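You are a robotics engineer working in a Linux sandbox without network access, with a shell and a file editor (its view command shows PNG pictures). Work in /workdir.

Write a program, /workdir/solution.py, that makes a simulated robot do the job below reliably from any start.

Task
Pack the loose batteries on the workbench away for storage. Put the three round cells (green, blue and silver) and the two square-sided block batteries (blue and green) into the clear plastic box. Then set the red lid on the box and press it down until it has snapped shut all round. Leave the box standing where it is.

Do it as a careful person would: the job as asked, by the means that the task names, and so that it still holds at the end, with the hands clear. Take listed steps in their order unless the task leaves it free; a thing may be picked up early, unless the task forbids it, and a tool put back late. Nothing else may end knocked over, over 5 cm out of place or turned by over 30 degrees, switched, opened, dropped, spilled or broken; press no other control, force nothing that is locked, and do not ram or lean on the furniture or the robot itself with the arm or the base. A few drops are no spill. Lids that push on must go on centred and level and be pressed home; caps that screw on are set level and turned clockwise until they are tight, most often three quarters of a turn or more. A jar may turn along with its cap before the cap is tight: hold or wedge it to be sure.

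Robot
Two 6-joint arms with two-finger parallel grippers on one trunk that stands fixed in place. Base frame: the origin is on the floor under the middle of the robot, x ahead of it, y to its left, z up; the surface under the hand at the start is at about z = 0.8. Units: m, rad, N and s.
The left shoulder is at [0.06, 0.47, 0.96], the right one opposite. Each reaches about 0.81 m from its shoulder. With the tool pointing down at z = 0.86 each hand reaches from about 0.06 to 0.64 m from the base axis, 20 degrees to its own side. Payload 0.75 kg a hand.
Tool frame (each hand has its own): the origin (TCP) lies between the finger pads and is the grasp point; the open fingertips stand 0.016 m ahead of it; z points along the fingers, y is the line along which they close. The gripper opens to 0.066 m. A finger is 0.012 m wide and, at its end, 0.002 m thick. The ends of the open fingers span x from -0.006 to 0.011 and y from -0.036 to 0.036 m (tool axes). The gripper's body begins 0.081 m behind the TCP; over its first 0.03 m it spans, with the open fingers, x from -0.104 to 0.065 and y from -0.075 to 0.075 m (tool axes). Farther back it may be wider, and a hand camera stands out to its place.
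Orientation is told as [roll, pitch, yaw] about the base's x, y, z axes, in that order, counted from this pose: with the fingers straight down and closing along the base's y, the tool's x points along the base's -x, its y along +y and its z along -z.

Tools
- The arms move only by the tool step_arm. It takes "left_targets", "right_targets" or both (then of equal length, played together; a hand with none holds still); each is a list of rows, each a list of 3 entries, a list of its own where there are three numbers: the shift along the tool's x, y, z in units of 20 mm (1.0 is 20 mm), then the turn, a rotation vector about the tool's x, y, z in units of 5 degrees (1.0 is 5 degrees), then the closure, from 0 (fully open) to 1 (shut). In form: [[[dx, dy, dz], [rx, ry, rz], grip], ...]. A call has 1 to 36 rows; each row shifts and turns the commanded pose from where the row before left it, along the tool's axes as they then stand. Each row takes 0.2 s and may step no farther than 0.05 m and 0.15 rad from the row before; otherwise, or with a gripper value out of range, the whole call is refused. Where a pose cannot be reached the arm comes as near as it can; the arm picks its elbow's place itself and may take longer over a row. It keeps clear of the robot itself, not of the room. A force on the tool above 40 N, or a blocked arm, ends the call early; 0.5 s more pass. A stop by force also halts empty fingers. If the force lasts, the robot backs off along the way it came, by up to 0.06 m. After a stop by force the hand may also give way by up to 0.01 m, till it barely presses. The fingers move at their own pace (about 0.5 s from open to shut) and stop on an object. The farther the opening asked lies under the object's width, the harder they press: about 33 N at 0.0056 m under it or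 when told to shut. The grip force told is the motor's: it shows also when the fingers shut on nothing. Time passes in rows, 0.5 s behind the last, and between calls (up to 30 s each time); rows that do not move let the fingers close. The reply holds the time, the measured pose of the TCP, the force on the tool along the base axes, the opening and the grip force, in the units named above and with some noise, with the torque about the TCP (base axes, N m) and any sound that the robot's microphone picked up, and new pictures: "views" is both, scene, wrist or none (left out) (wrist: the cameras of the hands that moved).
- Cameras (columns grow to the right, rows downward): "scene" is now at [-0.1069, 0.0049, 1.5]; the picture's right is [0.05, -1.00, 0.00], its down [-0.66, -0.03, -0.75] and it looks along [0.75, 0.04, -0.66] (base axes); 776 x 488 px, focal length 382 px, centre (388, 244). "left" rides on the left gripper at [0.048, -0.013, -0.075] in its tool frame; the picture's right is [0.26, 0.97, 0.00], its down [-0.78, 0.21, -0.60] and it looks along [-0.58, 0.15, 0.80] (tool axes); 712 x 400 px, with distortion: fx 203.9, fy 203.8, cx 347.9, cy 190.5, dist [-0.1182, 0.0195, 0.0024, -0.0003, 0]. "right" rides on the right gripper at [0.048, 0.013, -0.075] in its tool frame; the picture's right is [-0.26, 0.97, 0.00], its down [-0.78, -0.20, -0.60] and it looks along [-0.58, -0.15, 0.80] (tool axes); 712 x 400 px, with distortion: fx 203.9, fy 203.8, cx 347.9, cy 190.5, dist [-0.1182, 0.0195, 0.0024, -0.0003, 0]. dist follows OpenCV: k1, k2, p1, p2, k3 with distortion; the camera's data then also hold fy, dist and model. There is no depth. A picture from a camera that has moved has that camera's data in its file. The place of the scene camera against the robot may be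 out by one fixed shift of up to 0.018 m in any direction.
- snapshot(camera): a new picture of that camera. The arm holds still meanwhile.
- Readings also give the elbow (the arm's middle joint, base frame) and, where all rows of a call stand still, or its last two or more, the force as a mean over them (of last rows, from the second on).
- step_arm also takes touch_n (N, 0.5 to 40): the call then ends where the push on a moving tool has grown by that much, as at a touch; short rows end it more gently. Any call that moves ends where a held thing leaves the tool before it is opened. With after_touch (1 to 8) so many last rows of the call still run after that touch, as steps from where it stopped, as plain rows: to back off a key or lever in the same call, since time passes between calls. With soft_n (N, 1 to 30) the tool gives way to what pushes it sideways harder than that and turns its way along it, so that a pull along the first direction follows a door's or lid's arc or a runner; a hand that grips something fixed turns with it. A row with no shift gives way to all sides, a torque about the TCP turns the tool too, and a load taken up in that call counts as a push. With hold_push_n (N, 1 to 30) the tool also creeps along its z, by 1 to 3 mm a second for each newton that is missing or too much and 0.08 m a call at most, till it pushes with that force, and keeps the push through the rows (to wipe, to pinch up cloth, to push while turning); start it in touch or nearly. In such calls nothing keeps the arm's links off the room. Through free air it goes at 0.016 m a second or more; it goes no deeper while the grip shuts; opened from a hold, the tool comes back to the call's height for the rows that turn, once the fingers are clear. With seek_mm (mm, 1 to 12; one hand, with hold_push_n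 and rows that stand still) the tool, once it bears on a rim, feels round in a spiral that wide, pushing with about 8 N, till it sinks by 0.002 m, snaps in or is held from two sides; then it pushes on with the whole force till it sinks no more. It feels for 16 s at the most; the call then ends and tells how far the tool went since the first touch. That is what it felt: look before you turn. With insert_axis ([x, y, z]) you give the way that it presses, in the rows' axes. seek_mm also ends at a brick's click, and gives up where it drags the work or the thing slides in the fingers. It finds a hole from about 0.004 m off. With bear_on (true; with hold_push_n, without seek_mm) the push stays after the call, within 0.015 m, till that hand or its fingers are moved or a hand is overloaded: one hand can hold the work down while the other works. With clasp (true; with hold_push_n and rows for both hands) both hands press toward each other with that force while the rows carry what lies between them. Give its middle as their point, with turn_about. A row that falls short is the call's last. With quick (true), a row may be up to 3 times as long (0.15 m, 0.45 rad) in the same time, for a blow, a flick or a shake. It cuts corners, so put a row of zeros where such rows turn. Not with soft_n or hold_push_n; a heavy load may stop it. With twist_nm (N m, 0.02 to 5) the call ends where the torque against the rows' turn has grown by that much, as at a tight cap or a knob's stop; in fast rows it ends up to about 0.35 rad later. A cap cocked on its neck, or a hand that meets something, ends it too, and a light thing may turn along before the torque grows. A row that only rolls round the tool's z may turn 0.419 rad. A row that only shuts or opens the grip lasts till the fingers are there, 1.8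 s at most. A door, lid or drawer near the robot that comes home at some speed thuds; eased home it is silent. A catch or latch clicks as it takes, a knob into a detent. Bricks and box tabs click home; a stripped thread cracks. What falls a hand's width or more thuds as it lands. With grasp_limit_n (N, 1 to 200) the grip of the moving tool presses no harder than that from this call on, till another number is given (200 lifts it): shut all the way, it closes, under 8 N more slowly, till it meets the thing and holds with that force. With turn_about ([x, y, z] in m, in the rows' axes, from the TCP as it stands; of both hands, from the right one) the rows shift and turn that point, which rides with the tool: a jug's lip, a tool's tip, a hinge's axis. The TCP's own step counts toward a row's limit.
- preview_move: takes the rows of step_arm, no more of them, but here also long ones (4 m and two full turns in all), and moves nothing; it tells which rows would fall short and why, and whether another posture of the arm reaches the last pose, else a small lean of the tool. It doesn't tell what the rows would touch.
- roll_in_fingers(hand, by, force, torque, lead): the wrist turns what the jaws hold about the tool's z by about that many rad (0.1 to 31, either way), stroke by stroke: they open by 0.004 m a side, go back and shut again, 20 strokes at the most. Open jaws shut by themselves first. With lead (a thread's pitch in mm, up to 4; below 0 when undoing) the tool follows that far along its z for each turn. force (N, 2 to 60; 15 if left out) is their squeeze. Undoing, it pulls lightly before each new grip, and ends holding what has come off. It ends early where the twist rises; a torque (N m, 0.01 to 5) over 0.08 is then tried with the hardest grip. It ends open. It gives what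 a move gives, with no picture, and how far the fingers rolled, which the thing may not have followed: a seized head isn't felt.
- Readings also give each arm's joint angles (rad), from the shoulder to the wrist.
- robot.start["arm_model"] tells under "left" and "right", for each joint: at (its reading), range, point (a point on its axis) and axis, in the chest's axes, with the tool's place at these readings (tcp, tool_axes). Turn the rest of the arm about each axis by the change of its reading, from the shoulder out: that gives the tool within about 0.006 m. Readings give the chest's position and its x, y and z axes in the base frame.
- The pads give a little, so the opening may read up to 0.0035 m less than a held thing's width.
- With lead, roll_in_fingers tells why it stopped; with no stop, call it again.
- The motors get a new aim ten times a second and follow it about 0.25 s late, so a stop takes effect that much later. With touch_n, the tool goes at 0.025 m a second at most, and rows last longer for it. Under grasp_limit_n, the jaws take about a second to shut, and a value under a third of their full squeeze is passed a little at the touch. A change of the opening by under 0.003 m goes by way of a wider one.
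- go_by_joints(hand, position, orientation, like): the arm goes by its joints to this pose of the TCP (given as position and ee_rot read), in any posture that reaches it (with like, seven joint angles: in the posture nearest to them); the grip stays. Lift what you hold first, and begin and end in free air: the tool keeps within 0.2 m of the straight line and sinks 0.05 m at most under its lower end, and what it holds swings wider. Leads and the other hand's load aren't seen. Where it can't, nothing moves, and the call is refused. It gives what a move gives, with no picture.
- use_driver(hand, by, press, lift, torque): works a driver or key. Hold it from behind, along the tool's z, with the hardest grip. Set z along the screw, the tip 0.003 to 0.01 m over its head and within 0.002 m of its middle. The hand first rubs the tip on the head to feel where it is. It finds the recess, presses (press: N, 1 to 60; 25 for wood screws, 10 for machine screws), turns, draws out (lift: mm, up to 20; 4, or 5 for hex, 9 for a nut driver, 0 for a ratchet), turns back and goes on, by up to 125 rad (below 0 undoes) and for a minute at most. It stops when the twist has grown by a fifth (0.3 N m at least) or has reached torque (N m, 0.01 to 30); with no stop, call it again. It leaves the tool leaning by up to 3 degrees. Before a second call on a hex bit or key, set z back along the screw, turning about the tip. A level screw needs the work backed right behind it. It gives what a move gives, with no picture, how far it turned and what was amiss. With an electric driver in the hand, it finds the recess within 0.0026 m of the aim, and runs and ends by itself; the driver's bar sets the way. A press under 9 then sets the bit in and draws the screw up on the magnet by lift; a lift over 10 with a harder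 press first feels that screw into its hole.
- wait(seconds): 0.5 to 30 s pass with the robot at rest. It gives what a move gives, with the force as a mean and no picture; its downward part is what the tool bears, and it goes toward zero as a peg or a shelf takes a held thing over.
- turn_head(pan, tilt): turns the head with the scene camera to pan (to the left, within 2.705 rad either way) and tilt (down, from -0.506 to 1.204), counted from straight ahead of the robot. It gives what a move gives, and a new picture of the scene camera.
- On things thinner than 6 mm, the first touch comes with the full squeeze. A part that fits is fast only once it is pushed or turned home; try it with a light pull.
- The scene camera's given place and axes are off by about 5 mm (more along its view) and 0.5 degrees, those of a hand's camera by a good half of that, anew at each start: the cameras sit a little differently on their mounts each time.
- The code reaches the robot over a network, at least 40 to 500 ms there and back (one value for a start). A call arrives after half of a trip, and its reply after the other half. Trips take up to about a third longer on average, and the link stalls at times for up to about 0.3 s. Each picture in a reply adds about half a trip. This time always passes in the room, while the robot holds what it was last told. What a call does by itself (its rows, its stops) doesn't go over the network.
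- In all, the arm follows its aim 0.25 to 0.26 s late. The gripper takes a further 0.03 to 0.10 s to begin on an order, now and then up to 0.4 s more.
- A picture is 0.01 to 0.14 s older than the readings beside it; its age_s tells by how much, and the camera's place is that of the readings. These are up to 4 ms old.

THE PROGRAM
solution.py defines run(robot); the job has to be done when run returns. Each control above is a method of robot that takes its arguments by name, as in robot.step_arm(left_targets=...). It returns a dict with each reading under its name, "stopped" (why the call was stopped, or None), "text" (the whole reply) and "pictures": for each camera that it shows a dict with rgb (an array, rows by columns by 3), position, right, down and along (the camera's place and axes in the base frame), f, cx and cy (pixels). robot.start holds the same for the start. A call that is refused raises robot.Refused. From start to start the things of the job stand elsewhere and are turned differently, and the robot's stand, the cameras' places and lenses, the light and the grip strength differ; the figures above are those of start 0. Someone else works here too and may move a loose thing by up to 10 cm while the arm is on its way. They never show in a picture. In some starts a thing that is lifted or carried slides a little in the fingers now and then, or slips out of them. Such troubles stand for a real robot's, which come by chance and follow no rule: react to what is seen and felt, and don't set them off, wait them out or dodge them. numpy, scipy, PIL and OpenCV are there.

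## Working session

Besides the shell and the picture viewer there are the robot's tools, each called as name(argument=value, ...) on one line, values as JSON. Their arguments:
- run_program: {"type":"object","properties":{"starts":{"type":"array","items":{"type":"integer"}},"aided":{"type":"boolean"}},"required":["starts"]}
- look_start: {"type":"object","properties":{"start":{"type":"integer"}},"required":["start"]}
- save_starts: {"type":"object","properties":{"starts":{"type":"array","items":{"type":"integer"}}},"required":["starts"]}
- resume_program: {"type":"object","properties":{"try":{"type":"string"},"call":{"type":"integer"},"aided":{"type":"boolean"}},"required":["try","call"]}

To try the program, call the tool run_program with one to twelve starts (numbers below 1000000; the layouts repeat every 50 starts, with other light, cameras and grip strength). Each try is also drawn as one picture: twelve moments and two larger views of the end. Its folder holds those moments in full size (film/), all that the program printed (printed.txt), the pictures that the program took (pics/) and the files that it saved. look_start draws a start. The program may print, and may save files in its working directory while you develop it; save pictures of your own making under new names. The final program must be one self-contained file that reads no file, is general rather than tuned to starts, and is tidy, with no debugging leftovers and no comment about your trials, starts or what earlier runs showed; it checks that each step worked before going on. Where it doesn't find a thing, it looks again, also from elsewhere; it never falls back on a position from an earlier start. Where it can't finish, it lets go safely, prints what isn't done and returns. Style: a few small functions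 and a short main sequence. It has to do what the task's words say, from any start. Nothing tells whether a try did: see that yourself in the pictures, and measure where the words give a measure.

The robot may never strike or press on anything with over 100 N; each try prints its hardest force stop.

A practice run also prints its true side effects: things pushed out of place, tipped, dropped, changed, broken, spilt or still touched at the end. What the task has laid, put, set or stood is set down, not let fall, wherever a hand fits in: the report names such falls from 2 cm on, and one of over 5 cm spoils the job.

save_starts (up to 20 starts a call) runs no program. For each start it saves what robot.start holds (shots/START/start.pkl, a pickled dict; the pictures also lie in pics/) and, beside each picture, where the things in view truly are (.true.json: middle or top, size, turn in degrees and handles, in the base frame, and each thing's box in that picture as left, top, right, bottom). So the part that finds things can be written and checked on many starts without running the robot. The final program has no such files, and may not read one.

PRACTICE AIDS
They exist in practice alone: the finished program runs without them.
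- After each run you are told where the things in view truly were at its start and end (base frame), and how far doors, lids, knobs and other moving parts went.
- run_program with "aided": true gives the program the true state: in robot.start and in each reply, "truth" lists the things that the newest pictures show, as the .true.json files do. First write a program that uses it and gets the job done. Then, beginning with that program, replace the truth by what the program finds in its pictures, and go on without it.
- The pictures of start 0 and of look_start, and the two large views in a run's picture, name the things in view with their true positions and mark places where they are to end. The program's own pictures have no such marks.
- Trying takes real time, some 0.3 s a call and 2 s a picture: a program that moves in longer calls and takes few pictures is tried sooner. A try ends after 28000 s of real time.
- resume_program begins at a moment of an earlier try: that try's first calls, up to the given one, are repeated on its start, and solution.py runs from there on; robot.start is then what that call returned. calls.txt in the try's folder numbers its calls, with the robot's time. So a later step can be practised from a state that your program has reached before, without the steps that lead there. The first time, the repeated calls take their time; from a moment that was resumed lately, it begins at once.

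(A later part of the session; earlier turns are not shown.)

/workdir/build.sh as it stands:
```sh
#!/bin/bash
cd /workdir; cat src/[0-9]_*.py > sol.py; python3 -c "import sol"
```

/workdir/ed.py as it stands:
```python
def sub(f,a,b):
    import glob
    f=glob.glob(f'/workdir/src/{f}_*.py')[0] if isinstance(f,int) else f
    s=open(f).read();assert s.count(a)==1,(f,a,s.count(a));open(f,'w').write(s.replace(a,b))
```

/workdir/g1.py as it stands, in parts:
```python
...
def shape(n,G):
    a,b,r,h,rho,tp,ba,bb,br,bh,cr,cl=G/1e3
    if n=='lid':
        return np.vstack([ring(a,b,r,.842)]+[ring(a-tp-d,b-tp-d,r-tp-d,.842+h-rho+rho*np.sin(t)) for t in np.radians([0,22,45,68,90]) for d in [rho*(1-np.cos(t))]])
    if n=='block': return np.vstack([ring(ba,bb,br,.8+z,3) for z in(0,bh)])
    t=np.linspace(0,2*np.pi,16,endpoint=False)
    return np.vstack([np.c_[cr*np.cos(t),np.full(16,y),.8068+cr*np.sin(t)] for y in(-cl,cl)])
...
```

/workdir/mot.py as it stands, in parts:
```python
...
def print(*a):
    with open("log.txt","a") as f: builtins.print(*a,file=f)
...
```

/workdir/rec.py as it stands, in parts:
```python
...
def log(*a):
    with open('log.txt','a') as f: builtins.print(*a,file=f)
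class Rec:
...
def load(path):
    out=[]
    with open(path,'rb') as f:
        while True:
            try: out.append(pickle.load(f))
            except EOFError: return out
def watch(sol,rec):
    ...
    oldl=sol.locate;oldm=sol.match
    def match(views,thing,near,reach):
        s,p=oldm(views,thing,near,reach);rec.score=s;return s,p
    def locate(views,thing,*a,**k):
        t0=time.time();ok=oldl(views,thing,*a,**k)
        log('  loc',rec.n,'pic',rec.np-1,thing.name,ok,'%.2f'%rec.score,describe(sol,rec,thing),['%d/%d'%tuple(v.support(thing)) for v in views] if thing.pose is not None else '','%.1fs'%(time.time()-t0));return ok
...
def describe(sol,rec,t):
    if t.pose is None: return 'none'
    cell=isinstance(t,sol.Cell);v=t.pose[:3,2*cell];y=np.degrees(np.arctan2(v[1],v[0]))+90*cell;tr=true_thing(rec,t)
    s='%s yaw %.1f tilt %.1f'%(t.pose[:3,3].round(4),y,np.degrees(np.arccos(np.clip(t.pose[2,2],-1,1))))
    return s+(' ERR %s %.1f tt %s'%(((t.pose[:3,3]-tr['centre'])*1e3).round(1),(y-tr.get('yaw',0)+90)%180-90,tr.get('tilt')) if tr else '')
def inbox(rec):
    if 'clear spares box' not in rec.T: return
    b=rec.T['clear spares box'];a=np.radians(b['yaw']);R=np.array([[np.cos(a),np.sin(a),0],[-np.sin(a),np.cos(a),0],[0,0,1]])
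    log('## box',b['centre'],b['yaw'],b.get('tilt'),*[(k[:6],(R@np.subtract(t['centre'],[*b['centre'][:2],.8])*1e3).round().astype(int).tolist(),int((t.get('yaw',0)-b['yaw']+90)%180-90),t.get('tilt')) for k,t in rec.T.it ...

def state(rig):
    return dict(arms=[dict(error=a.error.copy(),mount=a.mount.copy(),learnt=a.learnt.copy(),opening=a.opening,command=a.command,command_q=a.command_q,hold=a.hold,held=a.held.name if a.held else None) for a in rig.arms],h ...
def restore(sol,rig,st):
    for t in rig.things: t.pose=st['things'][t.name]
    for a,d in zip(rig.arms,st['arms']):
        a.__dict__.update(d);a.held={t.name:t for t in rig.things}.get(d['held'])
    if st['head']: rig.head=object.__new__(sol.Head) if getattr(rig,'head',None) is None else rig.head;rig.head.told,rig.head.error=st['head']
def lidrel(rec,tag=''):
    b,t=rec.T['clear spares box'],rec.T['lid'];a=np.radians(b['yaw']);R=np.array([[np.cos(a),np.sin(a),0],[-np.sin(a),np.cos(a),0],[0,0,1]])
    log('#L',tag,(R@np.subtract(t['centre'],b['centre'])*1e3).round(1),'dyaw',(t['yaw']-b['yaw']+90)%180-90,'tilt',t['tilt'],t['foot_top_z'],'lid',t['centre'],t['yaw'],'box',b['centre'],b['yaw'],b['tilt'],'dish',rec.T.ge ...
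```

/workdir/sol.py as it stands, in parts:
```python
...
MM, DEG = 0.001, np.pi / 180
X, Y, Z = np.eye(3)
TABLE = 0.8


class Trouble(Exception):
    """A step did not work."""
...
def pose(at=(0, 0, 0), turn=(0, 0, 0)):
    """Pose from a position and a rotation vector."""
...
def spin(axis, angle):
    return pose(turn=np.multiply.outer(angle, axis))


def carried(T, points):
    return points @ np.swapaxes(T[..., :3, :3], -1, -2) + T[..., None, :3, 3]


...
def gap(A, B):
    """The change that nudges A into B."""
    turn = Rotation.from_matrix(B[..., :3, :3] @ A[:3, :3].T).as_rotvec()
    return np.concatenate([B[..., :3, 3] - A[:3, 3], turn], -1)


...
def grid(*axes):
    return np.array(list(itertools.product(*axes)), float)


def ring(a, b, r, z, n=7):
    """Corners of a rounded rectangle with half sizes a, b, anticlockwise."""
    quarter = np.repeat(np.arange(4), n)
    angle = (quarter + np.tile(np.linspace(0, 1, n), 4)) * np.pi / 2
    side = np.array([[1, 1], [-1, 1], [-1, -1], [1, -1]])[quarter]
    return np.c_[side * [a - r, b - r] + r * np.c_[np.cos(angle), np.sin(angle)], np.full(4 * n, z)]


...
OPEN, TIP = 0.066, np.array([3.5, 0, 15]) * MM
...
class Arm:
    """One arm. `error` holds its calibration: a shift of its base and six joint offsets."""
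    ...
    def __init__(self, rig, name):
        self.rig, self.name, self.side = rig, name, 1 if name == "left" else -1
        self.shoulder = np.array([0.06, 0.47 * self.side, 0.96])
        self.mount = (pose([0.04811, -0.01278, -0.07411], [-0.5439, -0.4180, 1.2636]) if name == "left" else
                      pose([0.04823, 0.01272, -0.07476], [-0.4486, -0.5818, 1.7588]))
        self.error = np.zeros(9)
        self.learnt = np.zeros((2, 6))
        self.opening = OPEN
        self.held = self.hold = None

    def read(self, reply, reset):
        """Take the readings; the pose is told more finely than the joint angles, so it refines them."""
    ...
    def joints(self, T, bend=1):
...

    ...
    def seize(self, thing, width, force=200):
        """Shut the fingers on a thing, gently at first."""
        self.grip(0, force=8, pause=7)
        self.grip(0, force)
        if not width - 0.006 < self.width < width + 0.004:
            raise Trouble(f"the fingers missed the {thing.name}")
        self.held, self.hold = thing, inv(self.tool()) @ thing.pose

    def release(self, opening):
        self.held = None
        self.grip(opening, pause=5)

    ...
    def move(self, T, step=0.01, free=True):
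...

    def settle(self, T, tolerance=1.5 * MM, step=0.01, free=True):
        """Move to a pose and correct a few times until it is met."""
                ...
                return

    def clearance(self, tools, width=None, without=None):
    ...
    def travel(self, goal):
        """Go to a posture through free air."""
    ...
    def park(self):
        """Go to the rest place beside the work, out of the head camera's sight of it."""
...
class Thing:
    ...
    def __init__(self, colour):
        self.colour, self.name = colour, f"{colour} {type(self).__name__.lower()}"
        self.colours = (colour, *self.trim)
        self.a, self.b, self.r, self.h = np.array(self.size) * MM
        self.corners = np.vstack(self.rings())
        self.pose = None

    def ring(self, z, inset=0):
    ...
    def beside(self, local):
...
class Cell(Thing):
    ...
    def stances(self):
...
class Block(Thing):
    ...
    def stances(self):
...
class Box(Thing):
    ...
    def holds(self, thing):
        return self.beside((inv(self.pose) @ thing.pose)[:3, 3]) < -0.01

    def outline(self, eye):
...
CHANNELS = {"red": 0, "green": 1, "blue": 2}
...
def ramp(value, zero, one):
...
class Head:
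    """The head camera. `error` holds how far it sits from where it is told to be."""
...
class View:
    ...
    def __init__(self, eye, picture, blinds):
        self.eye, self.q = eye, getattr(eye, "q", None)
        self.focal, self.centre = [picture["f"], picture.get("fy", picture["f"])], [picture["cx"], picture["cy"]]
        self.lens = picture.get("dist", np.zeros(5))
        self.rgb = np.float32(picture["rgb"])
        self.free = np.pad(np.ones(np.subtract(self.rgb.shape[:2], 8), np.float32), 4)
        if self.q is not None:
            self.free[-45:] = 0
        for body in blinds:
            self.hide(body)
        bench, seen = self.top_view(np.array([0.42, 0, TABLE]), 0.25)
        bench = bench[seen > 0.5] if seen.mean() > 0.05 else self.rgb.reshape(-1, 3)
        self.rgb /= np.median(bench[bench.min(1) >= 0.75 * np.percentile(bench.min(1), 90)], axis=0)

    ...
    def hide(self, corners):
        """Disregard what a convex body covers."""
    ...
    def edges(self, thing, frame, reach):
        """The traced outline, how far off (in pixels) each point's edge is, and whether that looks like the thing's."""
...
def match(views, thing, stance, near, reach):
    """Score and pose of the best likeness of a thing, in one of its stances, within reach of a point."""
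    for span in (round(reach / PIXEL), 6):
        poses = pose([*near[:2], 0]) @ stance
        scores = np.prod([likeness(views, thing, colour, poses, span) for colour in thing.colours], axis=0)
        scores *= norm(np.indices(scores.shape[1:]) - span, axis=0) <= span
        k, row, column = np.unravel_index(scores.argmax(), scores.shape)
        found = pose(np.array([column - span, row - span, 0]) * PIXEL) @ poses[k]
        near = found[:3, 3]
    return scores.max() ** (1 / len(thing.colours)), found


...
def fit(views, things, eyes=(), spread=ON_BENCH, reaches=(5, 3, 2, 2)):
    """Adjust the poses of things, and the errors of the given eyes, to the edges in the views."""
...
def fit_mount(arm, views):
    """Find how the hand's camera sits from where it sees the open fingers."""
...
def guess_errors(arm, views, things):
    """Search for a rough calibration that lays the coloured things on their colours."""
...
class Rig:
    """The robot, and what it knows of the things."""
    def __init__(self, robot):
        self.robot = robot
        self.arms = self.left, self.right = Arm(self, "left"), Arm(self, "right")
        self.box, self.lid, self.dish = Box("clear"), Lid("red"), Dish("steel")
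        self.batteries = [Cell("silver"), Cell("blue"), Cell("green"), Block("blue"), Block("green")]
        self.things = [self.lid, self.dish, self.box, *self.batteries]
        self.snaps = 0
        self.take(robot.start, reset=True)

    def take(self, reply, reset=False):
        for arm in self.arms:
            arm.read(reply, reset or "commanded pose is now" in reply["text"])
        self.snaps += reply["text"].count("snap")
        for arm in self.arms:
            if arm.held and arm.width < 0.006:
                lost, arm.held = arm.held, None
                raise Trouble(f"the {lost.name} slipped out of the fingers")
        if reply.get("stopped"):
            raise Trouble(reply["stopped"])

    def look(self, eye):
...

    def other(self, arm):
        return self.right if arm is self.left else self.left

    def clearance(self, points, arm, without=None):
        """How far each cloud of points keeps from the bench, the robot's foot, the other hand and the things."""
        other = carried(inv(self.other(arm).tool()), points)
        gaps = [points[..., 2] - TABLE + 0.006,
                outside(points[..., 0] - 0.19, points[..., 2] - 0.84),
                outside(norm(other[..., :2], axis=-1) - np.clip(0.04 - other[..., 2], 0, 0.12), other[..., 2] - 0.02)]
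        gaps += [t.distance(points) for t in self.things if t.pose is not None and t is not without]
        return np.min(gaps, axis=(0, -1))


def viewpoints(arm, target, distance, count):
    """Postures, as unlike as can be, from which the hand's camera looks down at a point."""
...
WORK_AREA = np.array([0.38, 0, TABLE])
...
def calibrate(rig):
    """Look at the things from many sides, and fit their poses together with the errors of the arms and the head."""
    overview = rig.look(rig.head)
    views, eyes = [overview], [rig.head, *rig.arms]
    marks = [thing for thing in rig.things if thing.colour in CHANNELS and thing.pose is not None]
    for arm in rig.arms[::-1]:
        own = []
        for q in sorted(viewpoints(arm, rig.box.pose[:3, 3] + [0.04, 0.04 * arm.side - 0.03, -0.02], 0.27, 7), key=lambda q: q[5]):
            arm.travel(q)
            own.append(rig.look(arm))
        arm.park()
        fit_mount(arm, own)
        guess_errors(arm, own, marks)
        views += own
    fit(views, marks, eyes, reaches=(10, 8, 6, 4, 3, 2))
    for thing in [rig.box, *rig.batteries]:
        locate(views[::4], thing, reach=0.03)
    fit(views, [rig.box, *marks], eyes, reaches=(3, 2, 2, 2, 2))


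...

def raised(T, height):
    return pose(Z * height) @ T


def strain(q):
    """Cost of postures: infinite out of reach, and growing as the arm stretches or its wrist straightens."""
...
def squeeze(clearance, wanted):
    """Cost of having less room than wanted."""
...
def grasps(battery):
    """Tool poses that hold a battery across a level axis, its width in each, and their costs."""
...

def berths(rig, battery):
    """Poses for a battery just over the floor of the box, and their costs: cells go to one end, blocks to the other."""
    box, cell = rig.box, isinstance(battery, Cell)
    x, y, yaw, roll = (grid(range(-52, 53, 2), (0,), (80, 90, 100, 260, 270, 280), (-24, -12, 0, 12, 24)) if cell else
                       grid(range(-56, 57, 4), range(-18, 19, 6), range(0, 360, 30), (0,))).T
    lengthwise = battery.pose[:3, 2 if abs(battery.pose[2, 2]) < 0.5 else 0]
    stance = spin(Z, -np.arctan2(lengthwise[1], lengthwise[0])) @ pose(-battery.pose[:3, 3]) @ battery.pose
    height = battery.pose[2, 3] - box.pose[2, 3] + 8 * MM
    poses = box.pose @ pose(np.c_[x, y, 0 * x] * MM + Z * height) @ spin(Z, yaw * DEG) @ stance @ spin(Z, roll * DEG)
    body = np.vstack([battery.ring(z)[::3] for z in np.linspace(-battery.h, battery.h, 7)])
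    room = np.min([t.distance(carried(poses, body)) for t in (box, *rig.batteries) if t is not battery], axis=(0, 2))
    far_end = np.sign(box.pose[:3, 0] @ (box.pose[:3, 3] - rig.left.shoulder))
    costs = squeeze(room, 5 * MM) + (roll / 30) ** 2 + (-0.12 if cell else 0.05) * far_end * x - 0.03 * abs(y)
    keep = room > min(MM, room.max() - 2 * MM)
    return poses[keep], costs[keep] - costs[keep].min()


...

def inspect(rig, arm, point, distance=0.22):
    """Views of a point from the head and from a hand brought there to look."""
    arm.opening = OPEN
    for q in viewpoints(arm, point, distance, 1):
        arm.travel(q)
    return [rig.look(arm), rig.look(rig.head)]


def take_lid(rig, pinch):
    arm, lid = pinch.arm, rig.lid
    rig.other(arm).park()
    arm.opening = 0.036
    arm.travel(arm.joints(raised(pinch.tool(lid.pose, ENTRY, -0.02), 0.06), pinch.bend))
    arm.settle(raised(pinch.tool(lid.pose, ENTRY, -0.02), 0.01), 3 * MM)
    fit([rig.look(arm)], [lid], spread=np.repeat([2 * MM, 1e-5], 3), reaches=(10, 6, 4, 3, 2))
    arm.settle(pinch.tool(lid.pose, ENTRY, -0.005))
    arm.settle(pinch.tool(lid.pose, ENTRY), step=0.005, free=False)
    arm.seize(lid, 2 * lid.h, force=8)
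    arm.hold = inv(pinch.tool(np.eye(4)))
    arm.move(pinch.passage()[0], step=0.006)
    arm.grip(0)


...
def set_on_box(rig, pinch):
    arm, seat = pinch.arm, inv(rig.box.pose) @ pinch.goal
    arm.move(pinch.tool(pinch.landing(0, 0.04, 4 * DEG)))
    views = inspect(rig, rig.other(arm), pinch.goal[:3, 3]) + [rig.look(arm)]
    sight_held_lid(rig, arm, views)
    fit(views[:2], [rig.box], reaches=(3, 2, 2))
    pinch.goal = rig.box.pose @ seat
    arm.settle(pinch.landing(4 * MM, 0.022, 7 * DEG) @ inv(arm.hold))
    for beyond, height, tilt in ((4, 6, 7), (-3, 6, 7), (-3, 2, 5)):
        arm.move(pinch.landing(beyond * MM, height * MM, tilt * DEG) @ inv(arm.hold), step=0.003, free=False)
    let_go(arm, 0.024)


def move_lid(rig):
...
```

View /workdir/v/a.png

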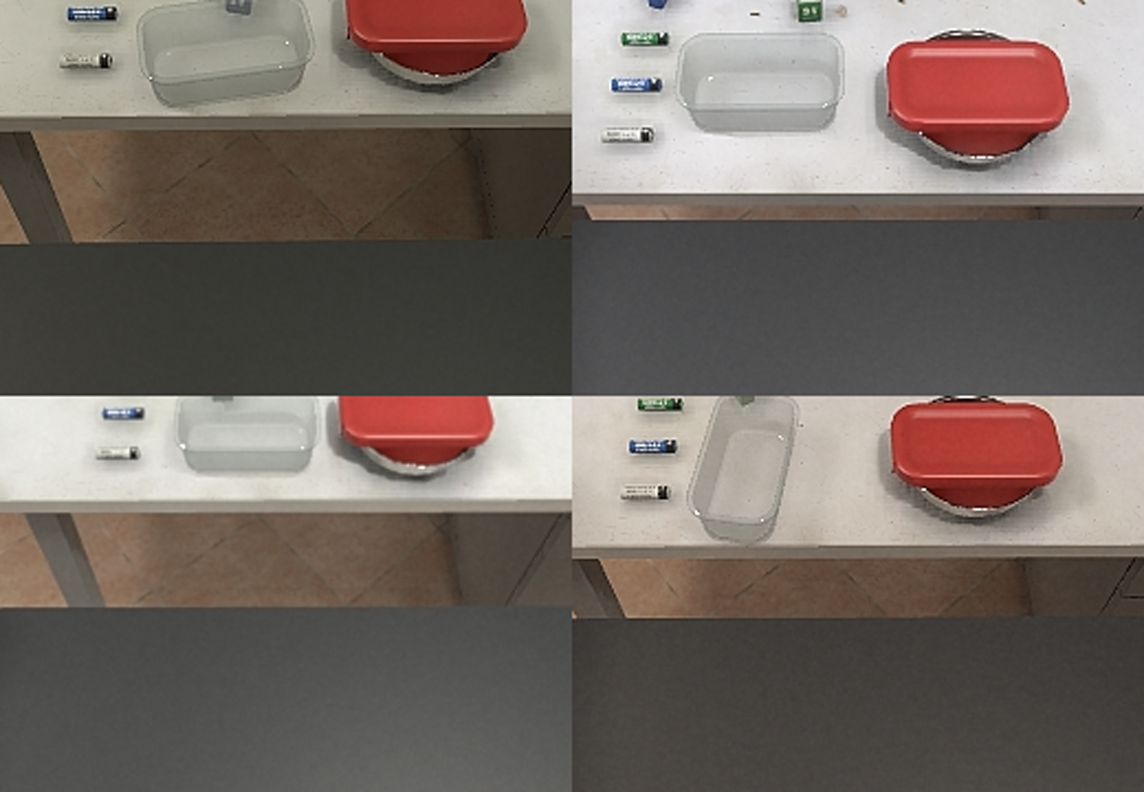

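```bash
cd /workdir && cat > src/6_find.py <<'E'
# ---------------------------------------------------------------- finding things

def support(views, thing):
    """The share of a thing's outline in sight that lies on edges."""
    found, in_sight = sum(view.support(thing) for view in views)
    return found / (in_sight + 5)


def locate(views, thing, near=None, reach=0.02):
    """Update a thing's pose if it shows within reach of a point, or else of where it was."""
    before, trials = thing.pose, []
    near = before[:3, 3] if near is None else near
    scores, poses = zip(*(match(views, thing, stance, near, reach) for stance in thing.stances()))
    for start in poses if before is None else (*poses, before):
        thing.pose = start
        fit(views, [thing])
        trials.append((support(views, thing), thing.pose))
    share, best = max(trials, key=lambda trial: trial[0])
    found = max(scores) + share > 0.55
    thing.pose = best if found else before
    return found


def glance(rig, arm):
    return [rig.look(arm), rig.look(rig.head)]


def inspect(rig, arm, point, distance=0.22, count=1):
    """Views of a point from a hand that is brought round it."""
    arm.opening, views = OPEN, []
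    for q in sorted(viewpoints(arm, point, distance, count), key=lambda q: q[5]):
        arm.travel(q)
        views.append(rig.look(arm))
    return views


def find(rig, thing):
    """Search ever wider for a thing that is not where it was, with the head and the free hands."""
    near = WORK_AREA if thing.pose is None else np.r_[thing.pose[:2, 3], TABLE]
    for reach, distance, count in ((0.16, 0.24, 2), (0.36, 0.32, 4)):
        views = []
        for arm in rig.arms:
            views += [] if arm.held else inspect(rig, arm, near, distance, count)
            arm.park()
        views.append(rig.look(rig.head))
        for view, other in itertools.product(views, rig.known()):
            if other is not thing and other.colour == thing.colour:
                view.hide(carried(other.pose, other.corners))
        if locate(views, thing, near, reach):
            return
    raise Trouble(f"the {thing.name} is nowhere to be seen")


def calibrate(rig, overview):
    """Look at the things from many sides, and fit their poses together with the errors of the arms and the head."""
    views, eyes = [overview], [rig.head, *rig.arms]
    marks = [thing for thing in rig.known() if thing.colour in CHANNELS]
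    middle = np.mean([thing.pose[:3, 3] for thing in rig.known()], axis=0)
    for arm in rig.arms:
        own = inspect(rig, arm, middle + [-0.02, 0.04 * arm.side - 0.04, 0], 0.27, 7)
        arm.park()
        if len(own) < 7:
            raise Trouble(f"the things are out of the {arm.name} hand's reach")
        fit_mount(arm, own)
        guess_errors(arm, own, marks)
        views += own
    afterwards = rig.look(rig.head)
    if any(support([afterwards], thing) < support([overview], thing) / 2 - 0.05 for thing in rig.known()):
        raise Trouble("something was moved meanwhile")
    fit(views, marks, eyes, reaches=(10, 8, 6, 4, 3, 2))
    for thing in (rig.box, *rig.batteries):
        if not locate(views[::3], thing, middle, 0.32):
            thing.pose = None
    fit(views, rig.known(), eyes, reaches=(3, 2, 2, 2, 2))


def survey(rig):
    """Find all things; each time that this is tried the head looks another way."""
    for arm in rig.arms:
        arm.park()
    pan = next(rig.gazes)
    rig.robot.turn_head(pan=pan, tilt=0.7)
    rig.robot.wait(seconds=1)
    rig.head = Head(rig.robot.snapshot(camera="scene")["pictures"]["scene"])
    overview = rig.look(rig.head)
    for thing in (rig.lid, rig.box, *rig.batteries):
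        thing.pose = None
        locate([overview], thing, WORK_AREA + 0.4 * pan * Y, 0.36)
    if rig.lid.pose is None or len(rig.known()) < 4:
        raise Trouble("the lid and the batteries are not in sight")
    calibrate(rig, overview)
    if rig.box.pose is None:
        find(rig, rig.box)
    rig.dish.pose = pose([*rig.lid.pose[:2, 3], TABLE + rig.dish.h])


E
python3 - <<'E'
from ed import sub
sub(1,'TABLE = 0.8\n','TABLE = 0.8\nWORK_AREA = np.array([0.4, 0, TABLE])\n')
sub(4,'np.array([0.42, 0, TABLE]), 0.25','WORK_AREA, 0.25')
sub(4,'''        scores *= norm(np.indices(scores.shape[1:]) - span, axis=0) <= span
''','''        scores *= ramp(norm(np.indices(scores.shape[1:]) - span, axis=0), 1.1 * span, 0.7 * span)
''')
sub(5,'''        self.things = [self.lid, self.dish, self.box, *self.batteries]
''','''        self.gazes = itertools.cycle((0, 0.35, -0.35))
''')
sub(5,'''    def other(self''','''    def known(self):
        return [thing for thing in (self.lid, self.dish, self.box, *self.batteries) if thing.pose is not None]

    def other(self''')
sub(5,'[t.distance(points) for t in self.things if t.pose is not None and t is not without]','[thing.distance(points) for thing in self.known() if thing is not without]')
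sub(5,'''                lost, arm.held = arm.held, None
''','''                lost, arm.held = arm.held, None
                lost.astray = True
''')
sub(3,'''        self.pose = None
''','''        self.pose, self.astray = None, False
''')
sub(6,'''    thing.pose = best if found else before
''','''    thing.pose, thing.astray = best if found else before, not found
''')
s=open('src/7_pack.py').read()
s=s[:s.index('def berths')]+'''def berths(rig, battery, lying):
    """Poses for a battery just over the floor of the box, and their costs: cells go to one end, blocks to the other."""
    box, cell = rig.box, isinstance(battery, Cell)
    x, y, yaw, roll = (grid(range(-52, 53, 2), (0,), (80, 90, 100, 260, 270, 280), (-24, -12, 0, 12, 24)) if cell else
                       grid(range(-56, 57, 4), range(-18, 19, 6), range(0, 360, 30), (0,))).T
    lengthwise = lying[:3, 2 if abs(lying[2, 2]) < 0.5 else 0]
    stance = spin(Z, -np.arctan2(lengthwise[1], lengthwise[0])) @ pose(-lying[:3, 3]) @ lying
    height = lying[2, 3] - box.pose[2, 3] + 8 * MM
    poses = box.pose @ pose(np.c_[x, y, 0 * x] * MM + Z * height) @ spin(Z, yaw * DEG) @ stance @ spin(Z, roll * DEG)
    body = carried(poses, np.vstack([battery.ring(z)[::3] for z in np.linspace(-battery.h, battery.h, 7)]))
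    room = np.min([thing.distance(body) for thing in rig.known() if thing is not battery], axis=(0, 2))
    far_end = np.sign(box.pose[:3, 0] @ (box.pose[:3, 3] - rig.left.shoulder))
    costs = squeeze(room, 5 * MM) + (roll / 30) ** 2 + (-0.12 if cell else 0.05) * far_end * x - 0.03 * abs(y)
    keep = room > min(MM, room.max() - 2 * MM)
    return poses[keep], costs[keep] - costs[keep].min()


def best_berth(arm, battery, width, tools, costs, limit):
    """Cost and tool pose of the best way to set a battery down, if one is cheaper than the limit."""
    costs, best = costs + strain(arm.joints(tools)) + 0.1 * strain(arm.joints(raised(tools, HOVER))), None
    for batch in np.array_split(np.argsort(costs), 1 + len(costs) // 60):
        if costs[batch[0]] < limit:
            totals = costs[batch] + squeeze(arm.clearance(tools[batch], width + 0.005, battery), 5 * MM)
            if totals.min() < limit:
                limit, best = totals.min(), tools[batch[totals.argmin()]]
    return limit, best


def plan_grasp(rig, battery):
    """The best arm, grasp and width for taking a battery and setting it down in the box."""
    tools, widths, grasp_costs = grasps(battery)
    places, place_costs = berths(rig, battery, battery.pose)
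    options = []
    for arm in rig.arms:
        q = arm.joints(tools)
        costs = grasp_costs + strain(q) + 0.1 * strain(arm.joints(raised(tools, HOVER))) + 0.2 * norm(q - arm.q, axis=1)
        options += [(cost + squeeze(arm.clearance(tool, width + 0.018, battery), 6 * MM), arm, tool, width)
                    for cost, tool, width in zip(costs, tools, widths) if cost < np.inf]
    best, plan = 50, None
    for cost, arm, tool, width in sorted(options, key=lambda option: option[0]):
        more, place = best_berth(arm, battery, width, places @ inv(battery.pose) @ tool, place_costs, best - cost)
        if place is not None:
            best, plan = cost + more, (arm, tool, width)
    if plan is None:
        raise Trouble(f"no way to take the {battery.name} to the box")
    return plan


def hovers(arm, T):
    return norm(gap(arm.tool(), raised(T, HOVER)) * [1, 1, 1, 0.03, 0.03, 0.03]) < 0.02


def take_battery(rig, battery):
    """Bring a hand over a battery, looking and planning anew until it lies under that hand, and lift it."""
    for looks in range(5):
        if battery.astray:
            find(rig, battery)
        if rig.box.holds(battery):
            return None
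        arm, grasp, width = plan_grasp(rig, battery)
        if looks and hovers(arm, grasp):
            arm.opening = width + 0.018
            arm.move(raised(grasp, HOVER))
            arm.settle(raised(grasp, 0.025), 2 * MM)
            arm.settle(grasp, 2 * MM, free=False)
            arm.seize(battery, width)
            arm.move(raised(grasp, 0.03))
            return arm
        rig.other(arm).park()
        arm.opening = OPEN
        arm.travel(arm.joints(raised(grasp, HOVER)))
        locate(glance(rig, arm), battery)
    raise Trouble(f"the {battery.name} does not lie still")


def track_box(rig, views):
    """Update the box and the batteries in it."""
    inside = [(battery, inv(rig.box.pose) @ battery.pose) for battery in rig.batteries if rig.box.holds(battery)]
    if not locate(views, rig.box, reach=0.15):
        find(rig, rig.box)
    for battery, berth in inside:
        battery.pose = rig.box.pose @ berth


def stow_battery(rig, arm):
    """Bring the held battery over the box, looking and planning anew until the box stands under it, and set it down."""
    battery, width = arm.held, arm.width + MM
    for looks in range(5):
        places, costs = berths(rig, battery, arm.source @ arm.hold)
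        _, place = best_berth(arm, battery, width, places @ inv(arm.hold), costs, 60)
        if place is None:
            break
        if looks and hovers(arm, place):
            arm.settle(raised(place, 0.065), 2.5 * MM)
            arm.move(raised(place, 0.015))
            arm.settle(place, 2 * MM, free=False)
            arm.release(width + 0.005)
            arm.move(raised(place, HOVER), free=False)
            return
        arm.travel(arm.joints(raised(place, HOVER)))
        track_box(rig, glance(rig, arm))
    raise Trouble(f"no way to set the {battery.name} down in the box")


def check_contents(rig, arm):
    """Look into the box. A battery that does not show there is looked for on the bench."""
    views = inspect(rig, arm, rig.box.pose[:3, 3], 0.2) + [rig.look(rig.head)]
    track_box(rig, views)
    for battery in filter(rig.box.holds, rig.batteries):
        if not locate(views, battery, rig.box.pose[:3, 3], 0.09):
            find(rig, battery)


def pack(rig):
    """Put the batteries into the box. One that gives trouble goes to the end of the queue."""
    while loose := [battery for battery in rig.batteries if not rig.box.holds(battery)]:
        rig.batteries.sort(key=lambda battery: battery is loose[0])
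        if arm := take_battery(rig, loose[0]):
            stow_battery(rig, arm)
            check_contents(rig, arm)
        if not rig.box.holds(loose[0]):
            raise Trouble(f"the {loose[0].name} did not end up in the box")


'''
s=s.replace('def raised(T','HOVER = 0.075\n\n\ndef raised(T')
open('src/7_pack.py','w').write(s)
sub(3,'''        return self.beside((inv(self.pose) @ thing.pose)[:3, 3]) < -0.01
''','''        if thing.astray:
            return False
        middle = (inv(self.pose) @ thing.pose)[:3, 3]
        return self.beside(middle) < -0.01 and middle[2] < 0.015
''')
sub(2,'self.held, self.hold = thing, inv(self.tool()) @ thing.pose','self.held, self.hold, self.source = thing, inv(self.tool()) @ thing.pose, self.tool()')
sub(2,'self.held = self.hold = None','self.held = self.hold = self.source = None')
s=open('src/8_lid.py').read()
a=s.index('def inspect');b=s.index('def take_lid');s=s[:a]+s[b:]
s=s.replace("pinch.goal[:3, 3]) + [rig.look(arm)]","pinch.goal[:3, 3]) + glance(rig, arm)[::-1]")
open('src/8_lid.py','w').write(s)
s=open('rec.py').read()
s=s.replace('rig.things','(rig.lid,rig.dish,rig.box,*rig.batteries)')
s=s.replace('''def match(views,thing,near,reach):
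        s,p=oldm(views,thing,near,reach);rec.score=s;return s,p''','''def match(*a):
        s,p=oldm(*a);rec.score=max(s,rec.score);return s,p''').replace("t0=time.time();ok=oldl","rec.score=0;t0=time.time();ok=oldl")
open('rec.py','w').write(s)
E
./build.sh; cat > solution.py <<'E'
import sys
sys.path.insert(0,'/workdir')
import sol
from rec import *
def run(robot):
    rec=Rec(robot);watch(sol,rec);rig=rec.rig=sol.Rig(rec)
    old=sol.Arm.follow
    def follow(self,*a,**k):
        old(self,*a,**k)
        if rig.dish.pose is not None and np.linalg.norm(self.tool()[:3,3]-rig.box.pose[:3,3])<0.1:
            rec.snapshot(camera='scene');b=rec.T['clear spares box'];log('      box',b['centre'],b['yaw'],'clr',(1e3*self.clearance(self.tool(),self.width)).round(1))
    sol.Arm.follow=follow
    oc=sol.check_contents
    def cc(*a): oc(*a);inbox(rec)
    sol.check_contents=cc
    sol.survey(rig)
    try: sol.pack(rig)
    except sol.Trouble as e: log('TROUBLE',e);print(e);return
    for a in rig.arms: a.park()
    sol.locate([rig.look(rig.head)],rig.lid)
    rig.take(rec.wait(seconds=0.5))
    pickle.dump(state(rig),open('packed.pkl','wb'));print('packed at call',rec.n)
E
```

```text
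(no output)
```

run_program(starts=[0,3,5], aided=true)

```text
start 0: the program ran to its end; ended at 377 s after 247 calls; force stops 0; side effects: none; picture: runs/022_start0/film.png
truly, at the start (base frame, m): green rechargeable cell middle [0.5, 0.1, 0.807], turned 0.0 degrees; clear spares box middle [0.382, -0.017, 0.83], turned -171.0 degrees; blue rechargeable cell middle [0.44, 0.1, 0.807], turned 0.0 degrees; silver rechargeable cell middle [0.38, 0.1, 0.807], turned 0.0 degrees; block battery middle [0.545, 0.098, 0.824], turned -146.0 degrees; block battery middle [0.363, -0.104, 0.824], turned 168.0 degrees; lid middle [0.41, -0.24, 0.85], turned -90.0 degrees; steel parts dish middle [0.41, -0.24, 0.821], turned -90.0 degrees; soldering iron cord middle [0.628, -0.045, 0.808]; brass wool tip cleaner middle [0.66, -0.215, 0.814], turned -90.0 degrees; red spare board middle [0.6, 0.095, 0.804], turned -79.0 degrees; circuit board with a cold joint middle [0.65, -0.33, 0.806], turned -84.0 degrees
truly, at the end (base frame, m): green rechargeable cell middle [0.388, -0.012, 0.811], turned 19.0 degrees; clear spares box middle [0.377, -0.011, 0.83], turned -170.0 degrees; blue rechargeable cell middle [0.408, -0.007, 0.811], turned 17.0 degrees; silver rechargeable cell middle [0.423, -0.007, 0.811], turned 17.0 degrees; block battery middle [0.338, -0.031, 0.828], turned 158.0 degrees; block battery middle [0.34, -0.002, 0.828], turned -171.0 degrees; lid middle [0.41, -0.24, 0.85], turned -90.0 degrees; purple spare board middle [0.595, -0.505, 0.804], turned -113.0 degrees; steel parts dish middle [0.41, -0.24, 0.821], turned -90.0 degrees; black spare board middle [0.595, 0.405, 0.804], turned -116.0 degrees; pliers middle [0.681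, -0.572, 0.807], turned 2.0 degrees; parts scale tare button middle [0.624, -0.725, 0.819], slid to -0.0 (shut 0.0, open 0.002)
truly, parts that move: parts scale tare button slides from 0 (shut) to 2 (open) mm: -0 at the start, -0 to -0 on the way, -0 at the end; soldering station switch turns from -10 (shut) to 10 (open) degrees: -10 at the start, -10 to -10 on the way, -10 at the end; heat dial turns from -125 (shut) to 125 (open) degrees: -125 at the start, -125 to -125 on the way, -125 at the end
packed at call 247

start 3: the program ran to its end; ended at 387 s after 221 calls; force stops 0; side effects: none; picture: runs/022_start3/film.png
truly, at the start (base frame, m): green rechargeable cell middle [0.4, 0.2, 0.807], turned 0.0 degrees; clear spares box middle [0.28, 0.025, 0.83], turned 4.0 degrees; blue rechargeable cell middle [0.34, 0.2, 0.807], turned 0.0 degrees; silver rechargeable cell middle [0.28, 0.2, 0.807], turned 0.0 degrees; block battery middle [0.37, 0.131, 0.824], turned -96.0 degrees; block battery middle [0.419, 0.018, 0.824], turned -156.0 degrees; lid middle [0.31, -0.14, 0.85], turned -90.0 degrees; steel parts dish middle [0.31, -0.14, 0.821], turned -90.0 degrees; soldering iron cord middle [0.528, 0.055, 0.808]; brass wool tip cleaner middle [0.56, -0.115, 0.814], turned -90.0 degrees; red spare board middle [0.5, 0.195, 0.804], turned -79.0 degrees; circuit board with a cold joint middle [0.55, -0.23, 0.806], turned -84.0 degrees; soldering iron middle [0.65, -0.035, 0.838], turned 90.0 degrees; solder reel middle [0.645, -0.115, 0.813], turned -77.0 degrees; touch stylus middle [0.581, 0.331, 0.804], turned 104.0 degrees; heat dial middle [0.63, 0.1, 0.83], turned to -125.0 degrees (shut -125.0, open 125.0)
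truly, at the end (base frame, m): green rechargeable cell middle [0.295, 0.027, 0.811], turned -7.0 degrees; clear spares box middle [0.283, 0.029, 0.83], turned 2.0 degrees; blue rechargeable cell middle [0.316, 0.03, 0.811], turned 2.0 degrees; silver rechargeable cell middle [0.336, 0.03, 0.811], turned 0.0 degrees; block battery middle [0.232, 0.027, 0.828], turned -87.0 degrees; block battery middle [0.255, 0.03, 0.828], turned 91.0 degrees; black spare board middle [0.495, 0.505, 0.804], turned -116.0 degrees; purple spare board middle [0.495, -0.405, 0.804], turned -113.0 degrees; pliers middle [0.581, -0.471, 0.807], turned 2.0 degrees; marker pen middle [0.56, 0.43, 0.809], turned -20.0 degrees; parts scale middle [0.61, -0.57, 0.809], turned -90.0 degrees; touch stylus middle [0.581, 0.331, 0.804], turned 104.0 degrees; stub aerial middle [0.647, 0.433, 0.804], turned 14.0 degrees; flux pen middle [0.604, -0.313, 0.807], turned -97.0 degrees; lid middle [0.31, -0.14, 0.85], turned -90.0 degrees; circuit board with a cold joint middle [0.55, -0.23, 0.806], turned -84.0 degrees
truly, parts that move: heat dial turns from -125 (shut) to 125 (open) degrees: -125 at the start, -125 to -125 on the way, -125 at the end; soldering station switch turns from -10 (shut) to 10 (open) degrees: -10 at the start, -10 to -10 on the way, -10 at the end; parts scale tare button slides from 0 (shut) to 2 (open) mm: -0 at the start, -0 to -0 on the way, -0 at the end
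packed at call 221

start 5: the program ran to its end; ended at 371 s after 221 calls; force stops 0; side effects: none; picture: runs/022_start5/film.png
truly, at the start (base frame, m): green rechargeable cell middle [0.45, 0.15, 0.807], turned 0.0 degrees; clear spares box middle [0.317, 0.013, 0.83], turned -82.0 degrees; blue rechargeable cell middle [0.39, 0.15, 0.807], turned 0.0 degrees; silver rechargeable cell middle [0.33, 0.15, 0.807], turned 0.0 degrees; block battery middle [0.444, 0.0, 0.824], turned -56.0 degrees; block battery middle [0.418, -0.057, 0.824], turned -175.0 degrees; lid middle [0.36, -0.19, 0.85], turned -90.0 degrees; steel parts dish middle [0.36, -0.19, 0.821], turned -90.0 degrees; large nut middle [0.538, -0.14, 0.803], turned -90.0 degrees; large washer middle [0.553, -0.175, 0.801], turned -10.0 degrees; wing nut middle [0.558, -0.215, 0.807], turned -50.0 degrees; soldering iron cord middle [0.578, 0.005, 0.808]; brass wool tip cleaner middle [0.61, -0.165, 0.814], turned -90.0 degrees; circuit board with a cold joint middle [0.6, -0.28, 0.806], turned -84.0 degrees; red spare board middle [0.55, 0.145, 0.804], turned -79.0 degrees; soldering iron middle [0.7, -0.085, 0.838], turned 90.0 degrees
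truly, at the end (base frame, m): green rechargeable cell middle [0.322, -0.001, 0.811], turned -82.0 degrees; clear spares box middle [0.32, 0.008, 0.83], turned -82.0 degrees; blue rechargeable cell middle [0.324, -0.027, 0.811], turned -69.0 degrees; silver rechargeable cell middle [0.329, -0.044, 0.811], turned 104.0 degrees; block battery middle [0.324, 0.059, 0.828], turned 40.0 degrees; block battery middle [0.298, 0.043, 0.828], turned 99.0 degrees; purple spare board middle [0.545, -0.455, 0.804], turned -113.0 degrees; black spare board middle [0.545, 0.455, 0.804], turned -116.0 degrees; parts scale tare button middle [0.574, -0.675, 0.819], slid to -0.0 (shut 0.0, open 0.002); pliers middle [0.631, -0.521, 0.807], turned 2.0 degrees; lid middle [0.36, -0.19, 0.85], turned -90.0 degrees; marker pen middle [0.61, 0.38, 0.809], turned -20.0 degrees; steel parts dish middle [0.36, -0.19, 0.821], turned -90.0 degrees; parts scale middle [0.66, -0.62, 0.809], turned -90.0 degrees; circuit board with a cold joint middle [0.6, -0.28, 0.806], turned -84.0 degrees; flux pen middle [0.654, -0.363, 0.807], turned -97.0 degrees
truly, parts that move: parts scale tare button slides from 0 (shut) to 2 (open) mm: -0 at the start, -0 to -0 on the way, -0 at the end; heat dial turns from -125 (shut) to 125 (open) degrees: -125 at the start, -125 to -125 on the way, -125 at the end; soldering station switch turns from -10 (shut) to 10 (open) degrees: -10 at the start, -10 to -10 on the way, -10 at the end
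packed at call 221
```

```bash
cd /workdir && python3 - <<'E'
for s in (0,3,5):
    L=open(f'runs/022_start{s}/log.txt').read().split('\n');last=None;print(s)
    for i,l in enumerate(L):
        if l.startswith('      box'):
            k=l.split('clr')[0]
            if last and k!=last: print(L[i-3][4:70],L[i-2].split('clr')[-1][:8]);print(L[i-1][4:].split(' F ')[0],L[i-1].split(' w ')[1][:6],l.strip())
            last=k
E
grep -h 'loc' runs/022_*/log.txt | awk '{print $5,$6,$7,$8}' | sort | awk '{k=$1" "$2" "$3; a[k]=a[k]" "$4} END{for(k in a) print k,a[k]}' | cut -c1-120
```

```text
0
mv 79 l [ 0.4323 -0.013   0.8439] e [ 1.2 -2.2  2.9] [-0.  -0.  -0  6.7
mv 81 l [ 0.4318 -0.0118  0.8279] e [ 0.7 -1.   1.9] [-0.1 -0.1  0.2] q [-0.96  0.82  1.11  0.14  0.86  0.28] 0.0129 box [0.383, -0.018, 0.83] -172.0 clr 5.2
mv 81 l [ 0.4318 -0.0118  0.8279] e [ 0.7 -1.   1.9] [-0.1 -0.1  0  5.2
mv 83 l [ 0.4309 -0.0115  0.8252] e [-0.2 -0.7 -0.8] [-0.2 -0.1  0.1] q [-0.96  0.82  1.12  0.14  0.85  0.28] 0.0129 box [0.384, -0.018, 0.83] -171.0 clr 5.7
mv 83 l [ 0.4309 -0.0115  0.8252] e [-0.2 -0.7 -0.8] [-0.2 -0.1  0  5.7
mv 85 l [ 0.4311 -0.0123  0.8262] e [ 0.2 -0.7  1. ] [-0.1 -0.2 -0. ] q [-0.96  0.82  1.12  0.14  0.85  0.28] 0.0189 box [0.388, -0.015, 0.83] -172.0 clr -0.6
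mv 187 l [ 0.3466 -0.0273  0.8466] e [-1.6  0.1 -0.9] [ 0.1 -0.1 -  6.3
mv 189 l [ 0.3461 -0.0272  0.8463] e [-0.5  0.1 -0.3] [ 0.2 -0.2 -0.1] q [-0.93  0.75  1.2  -0.43  1.    1.28] 0.0315 box [0.385, -0.014, 0.83] -172.0 clr -0.6
mv 230 r [0.3443 0.0019 0.8617] e [ 0.3 -1.5 -2.6] [-0.4 -0.   0.1  7.2
mv 232 r [0.3441 0.0026 0.8519] e [ 0.1 -0.8  2.5] [-0.1 -0.1 -0. ] q [ 1.    0.73  1.16  0.08  1.17 -0.68] 0.0253 box [0.384, -0.013, 0.83] -172.0 clr 6.8
mv 234 r [0.3446 0.0031 0.8514] e [ 0.6 -0.3  2. ] [ 0.1 -0.3 -0.   6.9
mv 236 r [0.3447 0.003  0.8513] e [ 0.1 -0.1 -0.1] [-0. -0. -0.] q [ 1.    0.73  1.16  0.08  1.16 -0.68] 0.0315 box [0.377, -0.011, 0.83] -170.0 clr 1.9
3
mv 77 l [0.3312 0.0244 0.8408] e [-0.7  0.9  0.2] [0.2 0.  0.1] q   9.9
mv 79 l [0.3317 0.0236 0.8251] e [-0.2  0.1 -0.5] [ 0.   0.1 -0. ] q [-1.1   0.68  1.36  0.23  1.03  0.3 ] 0.0128 box [0.281, 0.025, 0.83] 4.0 clr 6.5
mv 79 l [0.3317 0.0236 0.8251] e [-0.2  0.1 -0.5] [ 0.   0.1 -0. ]  6.5
mv 81 l [0.3317 0.0233 0.8253] e [-0.  -0.3  0.2] [-0. -0. -0.] q [-1.1   0.68  1.35  0.23  1.03  0.3 ] 0.0188 box [0.286, 0.023, 0.83] 5.0 clr 2.4
mv 174 l [0.2409 0.0243 0.8478] e [ 0.2  0.9 -0.3] [ 0.2 -0.2  0.2  7.2
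mv 176 l [0.2424 0.024  0.8486] e [ 1.5 -0.3  0.8] [-0.  -0.2 -0.2] q [-1.19  0.57  1.46 -0.    1.11 -1.25] 0.0313 box [0.284, 0.026, 0.83] 2.0 clr 1.0
mv 207 l [0.2596 0.0307 0.8471] e [ 0.5 -0.6 -0.9] [ 0.1 -0.1 -0.   6.5
mv 209 l [0.2601 0.0299 0.848 ] e [ 0.5 -0.8  0.9] [-0.2 -0.2  0.1] q [-1.05  0.66  1.32 -0.25  1.3   2.18] 0.0313 box [0.283, 0.029, 0.83] 2.0 clr 1.7
5
mv 78 l [ 0.3358 -0.0302  0.8257] e [-0.8 -0.2  0.3] [ 0.2 -0.1 -0  6.5
mv 80 l [ 0.336  -0.0303  0.8259] e [ 0.2 -0.1  0.2] [ 0.  -0.1  0. ] q [-1.03  0.78  1.17 -0.15  1.01 -1.16] 0.0187 box [0.32, 0.008, 0.83] -82.0 clr 2.9
mv 110 l [ 0.3253 -0.0156  0.825 ] e [-1.  -0.1 -0.7] [ 0.1 -0.1    4.9
mv 112 l [ 0.3257 -0.0153  0.825 ] e [0.4 0.4 0. ] [ 0.1 -0.2 -0.1] q [-1.05  0.71  1.3  -0.12  0.94  1.79] 0.0187 box [0.32, 0.007, 0.83] -82.0 clr 1.7
mv 208 l [0.3111 0.0491 0.8509] e [ 0.7 -0.9  0.9] [-0.2  0.1  0.1  3.5
mv 210 l [0.3113 0.0488 0.852 ] e [ 0.2 -0.4  1.1] [-0.1 -0.  -0. ] q [-0.84  0.8   1.12 -0.53  1.55  2.22] 0.0315 box [0.32, 0.008, 0.83] -82.0 clr 2.3
silver cell True  0.35 0.35 0.38 0.39 0.39 0.40 0.40 0.40 0.40 0.40 0.41 0.42 0.42 0.43 0.43 0.44 0.49 0.50 0.50 0.50 0.
blue block True  0.52 0.56 0.57 0.63 0.64 0.69 0.70 0.70 0.71 0.72 0.73 0.73 0.77 0.77 0.81
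red lid True  0.36 0.42 0.44 0.44 0.46 0.47
0.83] 5.0 0  ('green ('green ('green
clear box True  0.27 0.31 0.34 0.35 0.37 0.40 0.40 0.42 0.42 0.42 0.42 0.43 0.44 0.44 0.45 0.46 0.46 0.47 0.48 0.48 0.48
0.83] -170.0 0  ('green
green block True  0.42 0.51 0.57 0.58 0.62 0.62 0.63 0.63 0.67 0.70 0.74 0.76 0.79
0.83] -172.0 0  ('green ('green ('green ('green
green cell True  0.40 0.41 0.44 0.44 0.48 0.49 0.49 0.50 0.50 0.53 0.53 0.53 0.54 0.54 0.54 0.55 0.56 0.57
0.83] -82.0 0  ('green ('green ('green ('green ('green
blue cell True  0.37 0.46 0.46 0.47 0.48 0.49 0.49 0.50 0.50 0.51 0.52 0.52 0.54 0.55 0.55 0.55 0.56 0.56 0.57 0.59 0.59
0.83] 2.0 0  ('green ('green
```

```bash
cd /workdir && python3 - <<'E'
from ed import sub
sub(7,'width + 0.005, battery), 5 * MM)','width + 0.005, battery), 9 * MM)')
E
./build.sh; cat > drv_lid.py <<'E'
import sys,os,glob
sys.path.insert(0,'/workdir')
import sol
from rec import *
def setup(robot,name='packed.pkl'):
    rec=Rec(robot);watch(sol,rec);rig=rec.rig=sol.Rig(rec)
    s=os.getcwd().split('start')[-1].split('_')[0]
    restore(sol,rig,pickle.load(open(sorted(glob.glob(f'/workdir/runs/*_start{s}/{name}'))[-1],'rb')))
    rec.snapshot(camera='scene')
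    old=sol.Arm.follow
    def follow(self,*a,**k):
        old(self,*a,**k)
        if np.linalg.norm(self.tool()[:3,3]-rig.lid.pose[:3,3])<0.13 and abs(self.tool()[2,3]-rig.lid.pose[2,3])<.05:
            rec.snapshot(camera=self.name);lidrel(rec)
    sol.Arm.follow=follow
    of=sol.fit
    def fit(views,things,*a,**k):
        p=things[0].pose;of(views,things,*a,**k);t=things[0];g=sol.gap(p,t.pose)
        log('  fit pic',rec.np-1,t.name,'by',(g[:3]*1e3).round(1),np.degrees(g[3:]).round(1),describe(sol,rec,t),['%d/%d'%tuple(v.support(t)) for v in views])
    sol.fit=fit
    return rec,rig
E
cat > solution.py <<'E'
import sys
sys.path.insert(0,'/workdir')
from drv_lid import *
def run(robot):
    rec,rig=setup(robot)
    for i in range(2):
        sol.move_lid(rig)
        if rig.lid.pose[2,3]>.856: break
        for a in rig.arms: a.park()
        sol.locate(sol.inspect(rig,rig.right,rig.lid.pose[:3,3])+[rig.look(rig.head)],rig.lid)
    for a in rig.arms: rig.look(a)
    rig.look(rig.head);lidrel(rec,'end')
E
```

```text
(no output)
```

resume_program(try="022_start5", call=221, aided=true)

```text
start 5: the program ran to its end; ended at 433 s after 60 calls; force stops 0; side effects: none; picture: runs/023_start5/film.png
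truly, at the start (base frame, m): green rechargeable cell middle [0.45, 0.15, 0.807], turned 0.0 degrees; clear spares box middle [0.317, 0.013, 0.83], turned -82.0 degrees; blue rechargeable cell middle [0.39, 0.15, 0.807], turned 0.0 degrees; silver rechargeable cell middle [0.33, 0.15, 0.807], turned 0.0 degrees; block battery middle [0.444, 0.0, 0.824], turned -56.0 degrees; block battery middle [0.418, -0.057, 0.824], turned -175.0 degrees; lid middle [0.36, -0.19, 0.85], turned -90.0 degrees; steel parts dish middle [0.36, -0.19, 0.821], turned -90.0 degrees; large nut middle [0.538, -0.14, 0.803], turned -90.0 degrees; large washer middle [0.553, -0.175, 0.801], turned -10.0 degrees; wing nut middle [0.558, -0.215, 0.807], turned -50.0 degrees; soldering iron cord middle [0.578, 0.005, 0.808]; brass wool tip cleaner middle [0.61, -0.165, 0.814], turned -90.0 degrees; circuit board with a cold joint middle [0.6, -0.28, 0.806], turned -84.0 degrees; red spare board middle [0.55, 0.145, 0.804], turned -79.0 degrees; soldering iron middle [0.7, -0.085, 0.838], turned 90.0 degrees
truly, at the end (base frame, m): green rechargeable cell middle [0.32, -0.004, 0.811], turned -82.0 degrees; clear spares box middle [0.318, 0.004, 0.83], turned -82.0 degrees; blue rechargeable cell middle [0.323, -0.031, 0.811], turned -69.0 degrees; silver rechargeable cell middle [0.327, -0.048, 0.811], turned 104.0 degrees; block battery middle [0.296, 0.039, 0.828], turned 99.0 degrees; lid middle [0.322, 0.004, 0.867], turned -84.0 degrees; steel parts dish middle [0.36, -0.19, 0.821], turned -90.0 degrees; red spare board middle [0.55, 0.145, 0.804], turned -79.0 degrees; soldering iron cord middle [0.578, 0.005, 0.808]; brass wool tip cleaner middle [0.61, -0.165, 0.814], turned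 -90.0 degrees; circuit board with a cold joint middle [0.6, -0.28, 0.806], turned -84.0 degrees; heat dial middle [0.68, 0.05, 0.83], turned to -125.0 degrees (shut -125.0, open 125.0); soldering iron middle [0.7, -0.085, 0.838], turned 90.0 degrees; soldering station switch middle [0.684, 0.088, 0.827], turned to -10.0 degrees (shut -10.0, open 10.0); solder reel middle [0.695, -0.165, 0.813], turned -77.0 degrees; touch stylus middle [0.631, 0.281, 0.804], turned 104.0 degrees
truly, parts that move: parts scale tare button slides from 0 (shut) to 2 (open) mm: -0 at the start, -0 to -0 on the way, -0 at the end; soldering station switch turns from -10 (shut) to 10 (open) degrees: -10 at the start, -10 to -10 on the way, -10 at the end; heat dial turns from -125 (shut) to 125 (open) degrees: -125 at the start, -125 to -125 on the way, -125 at the end
```

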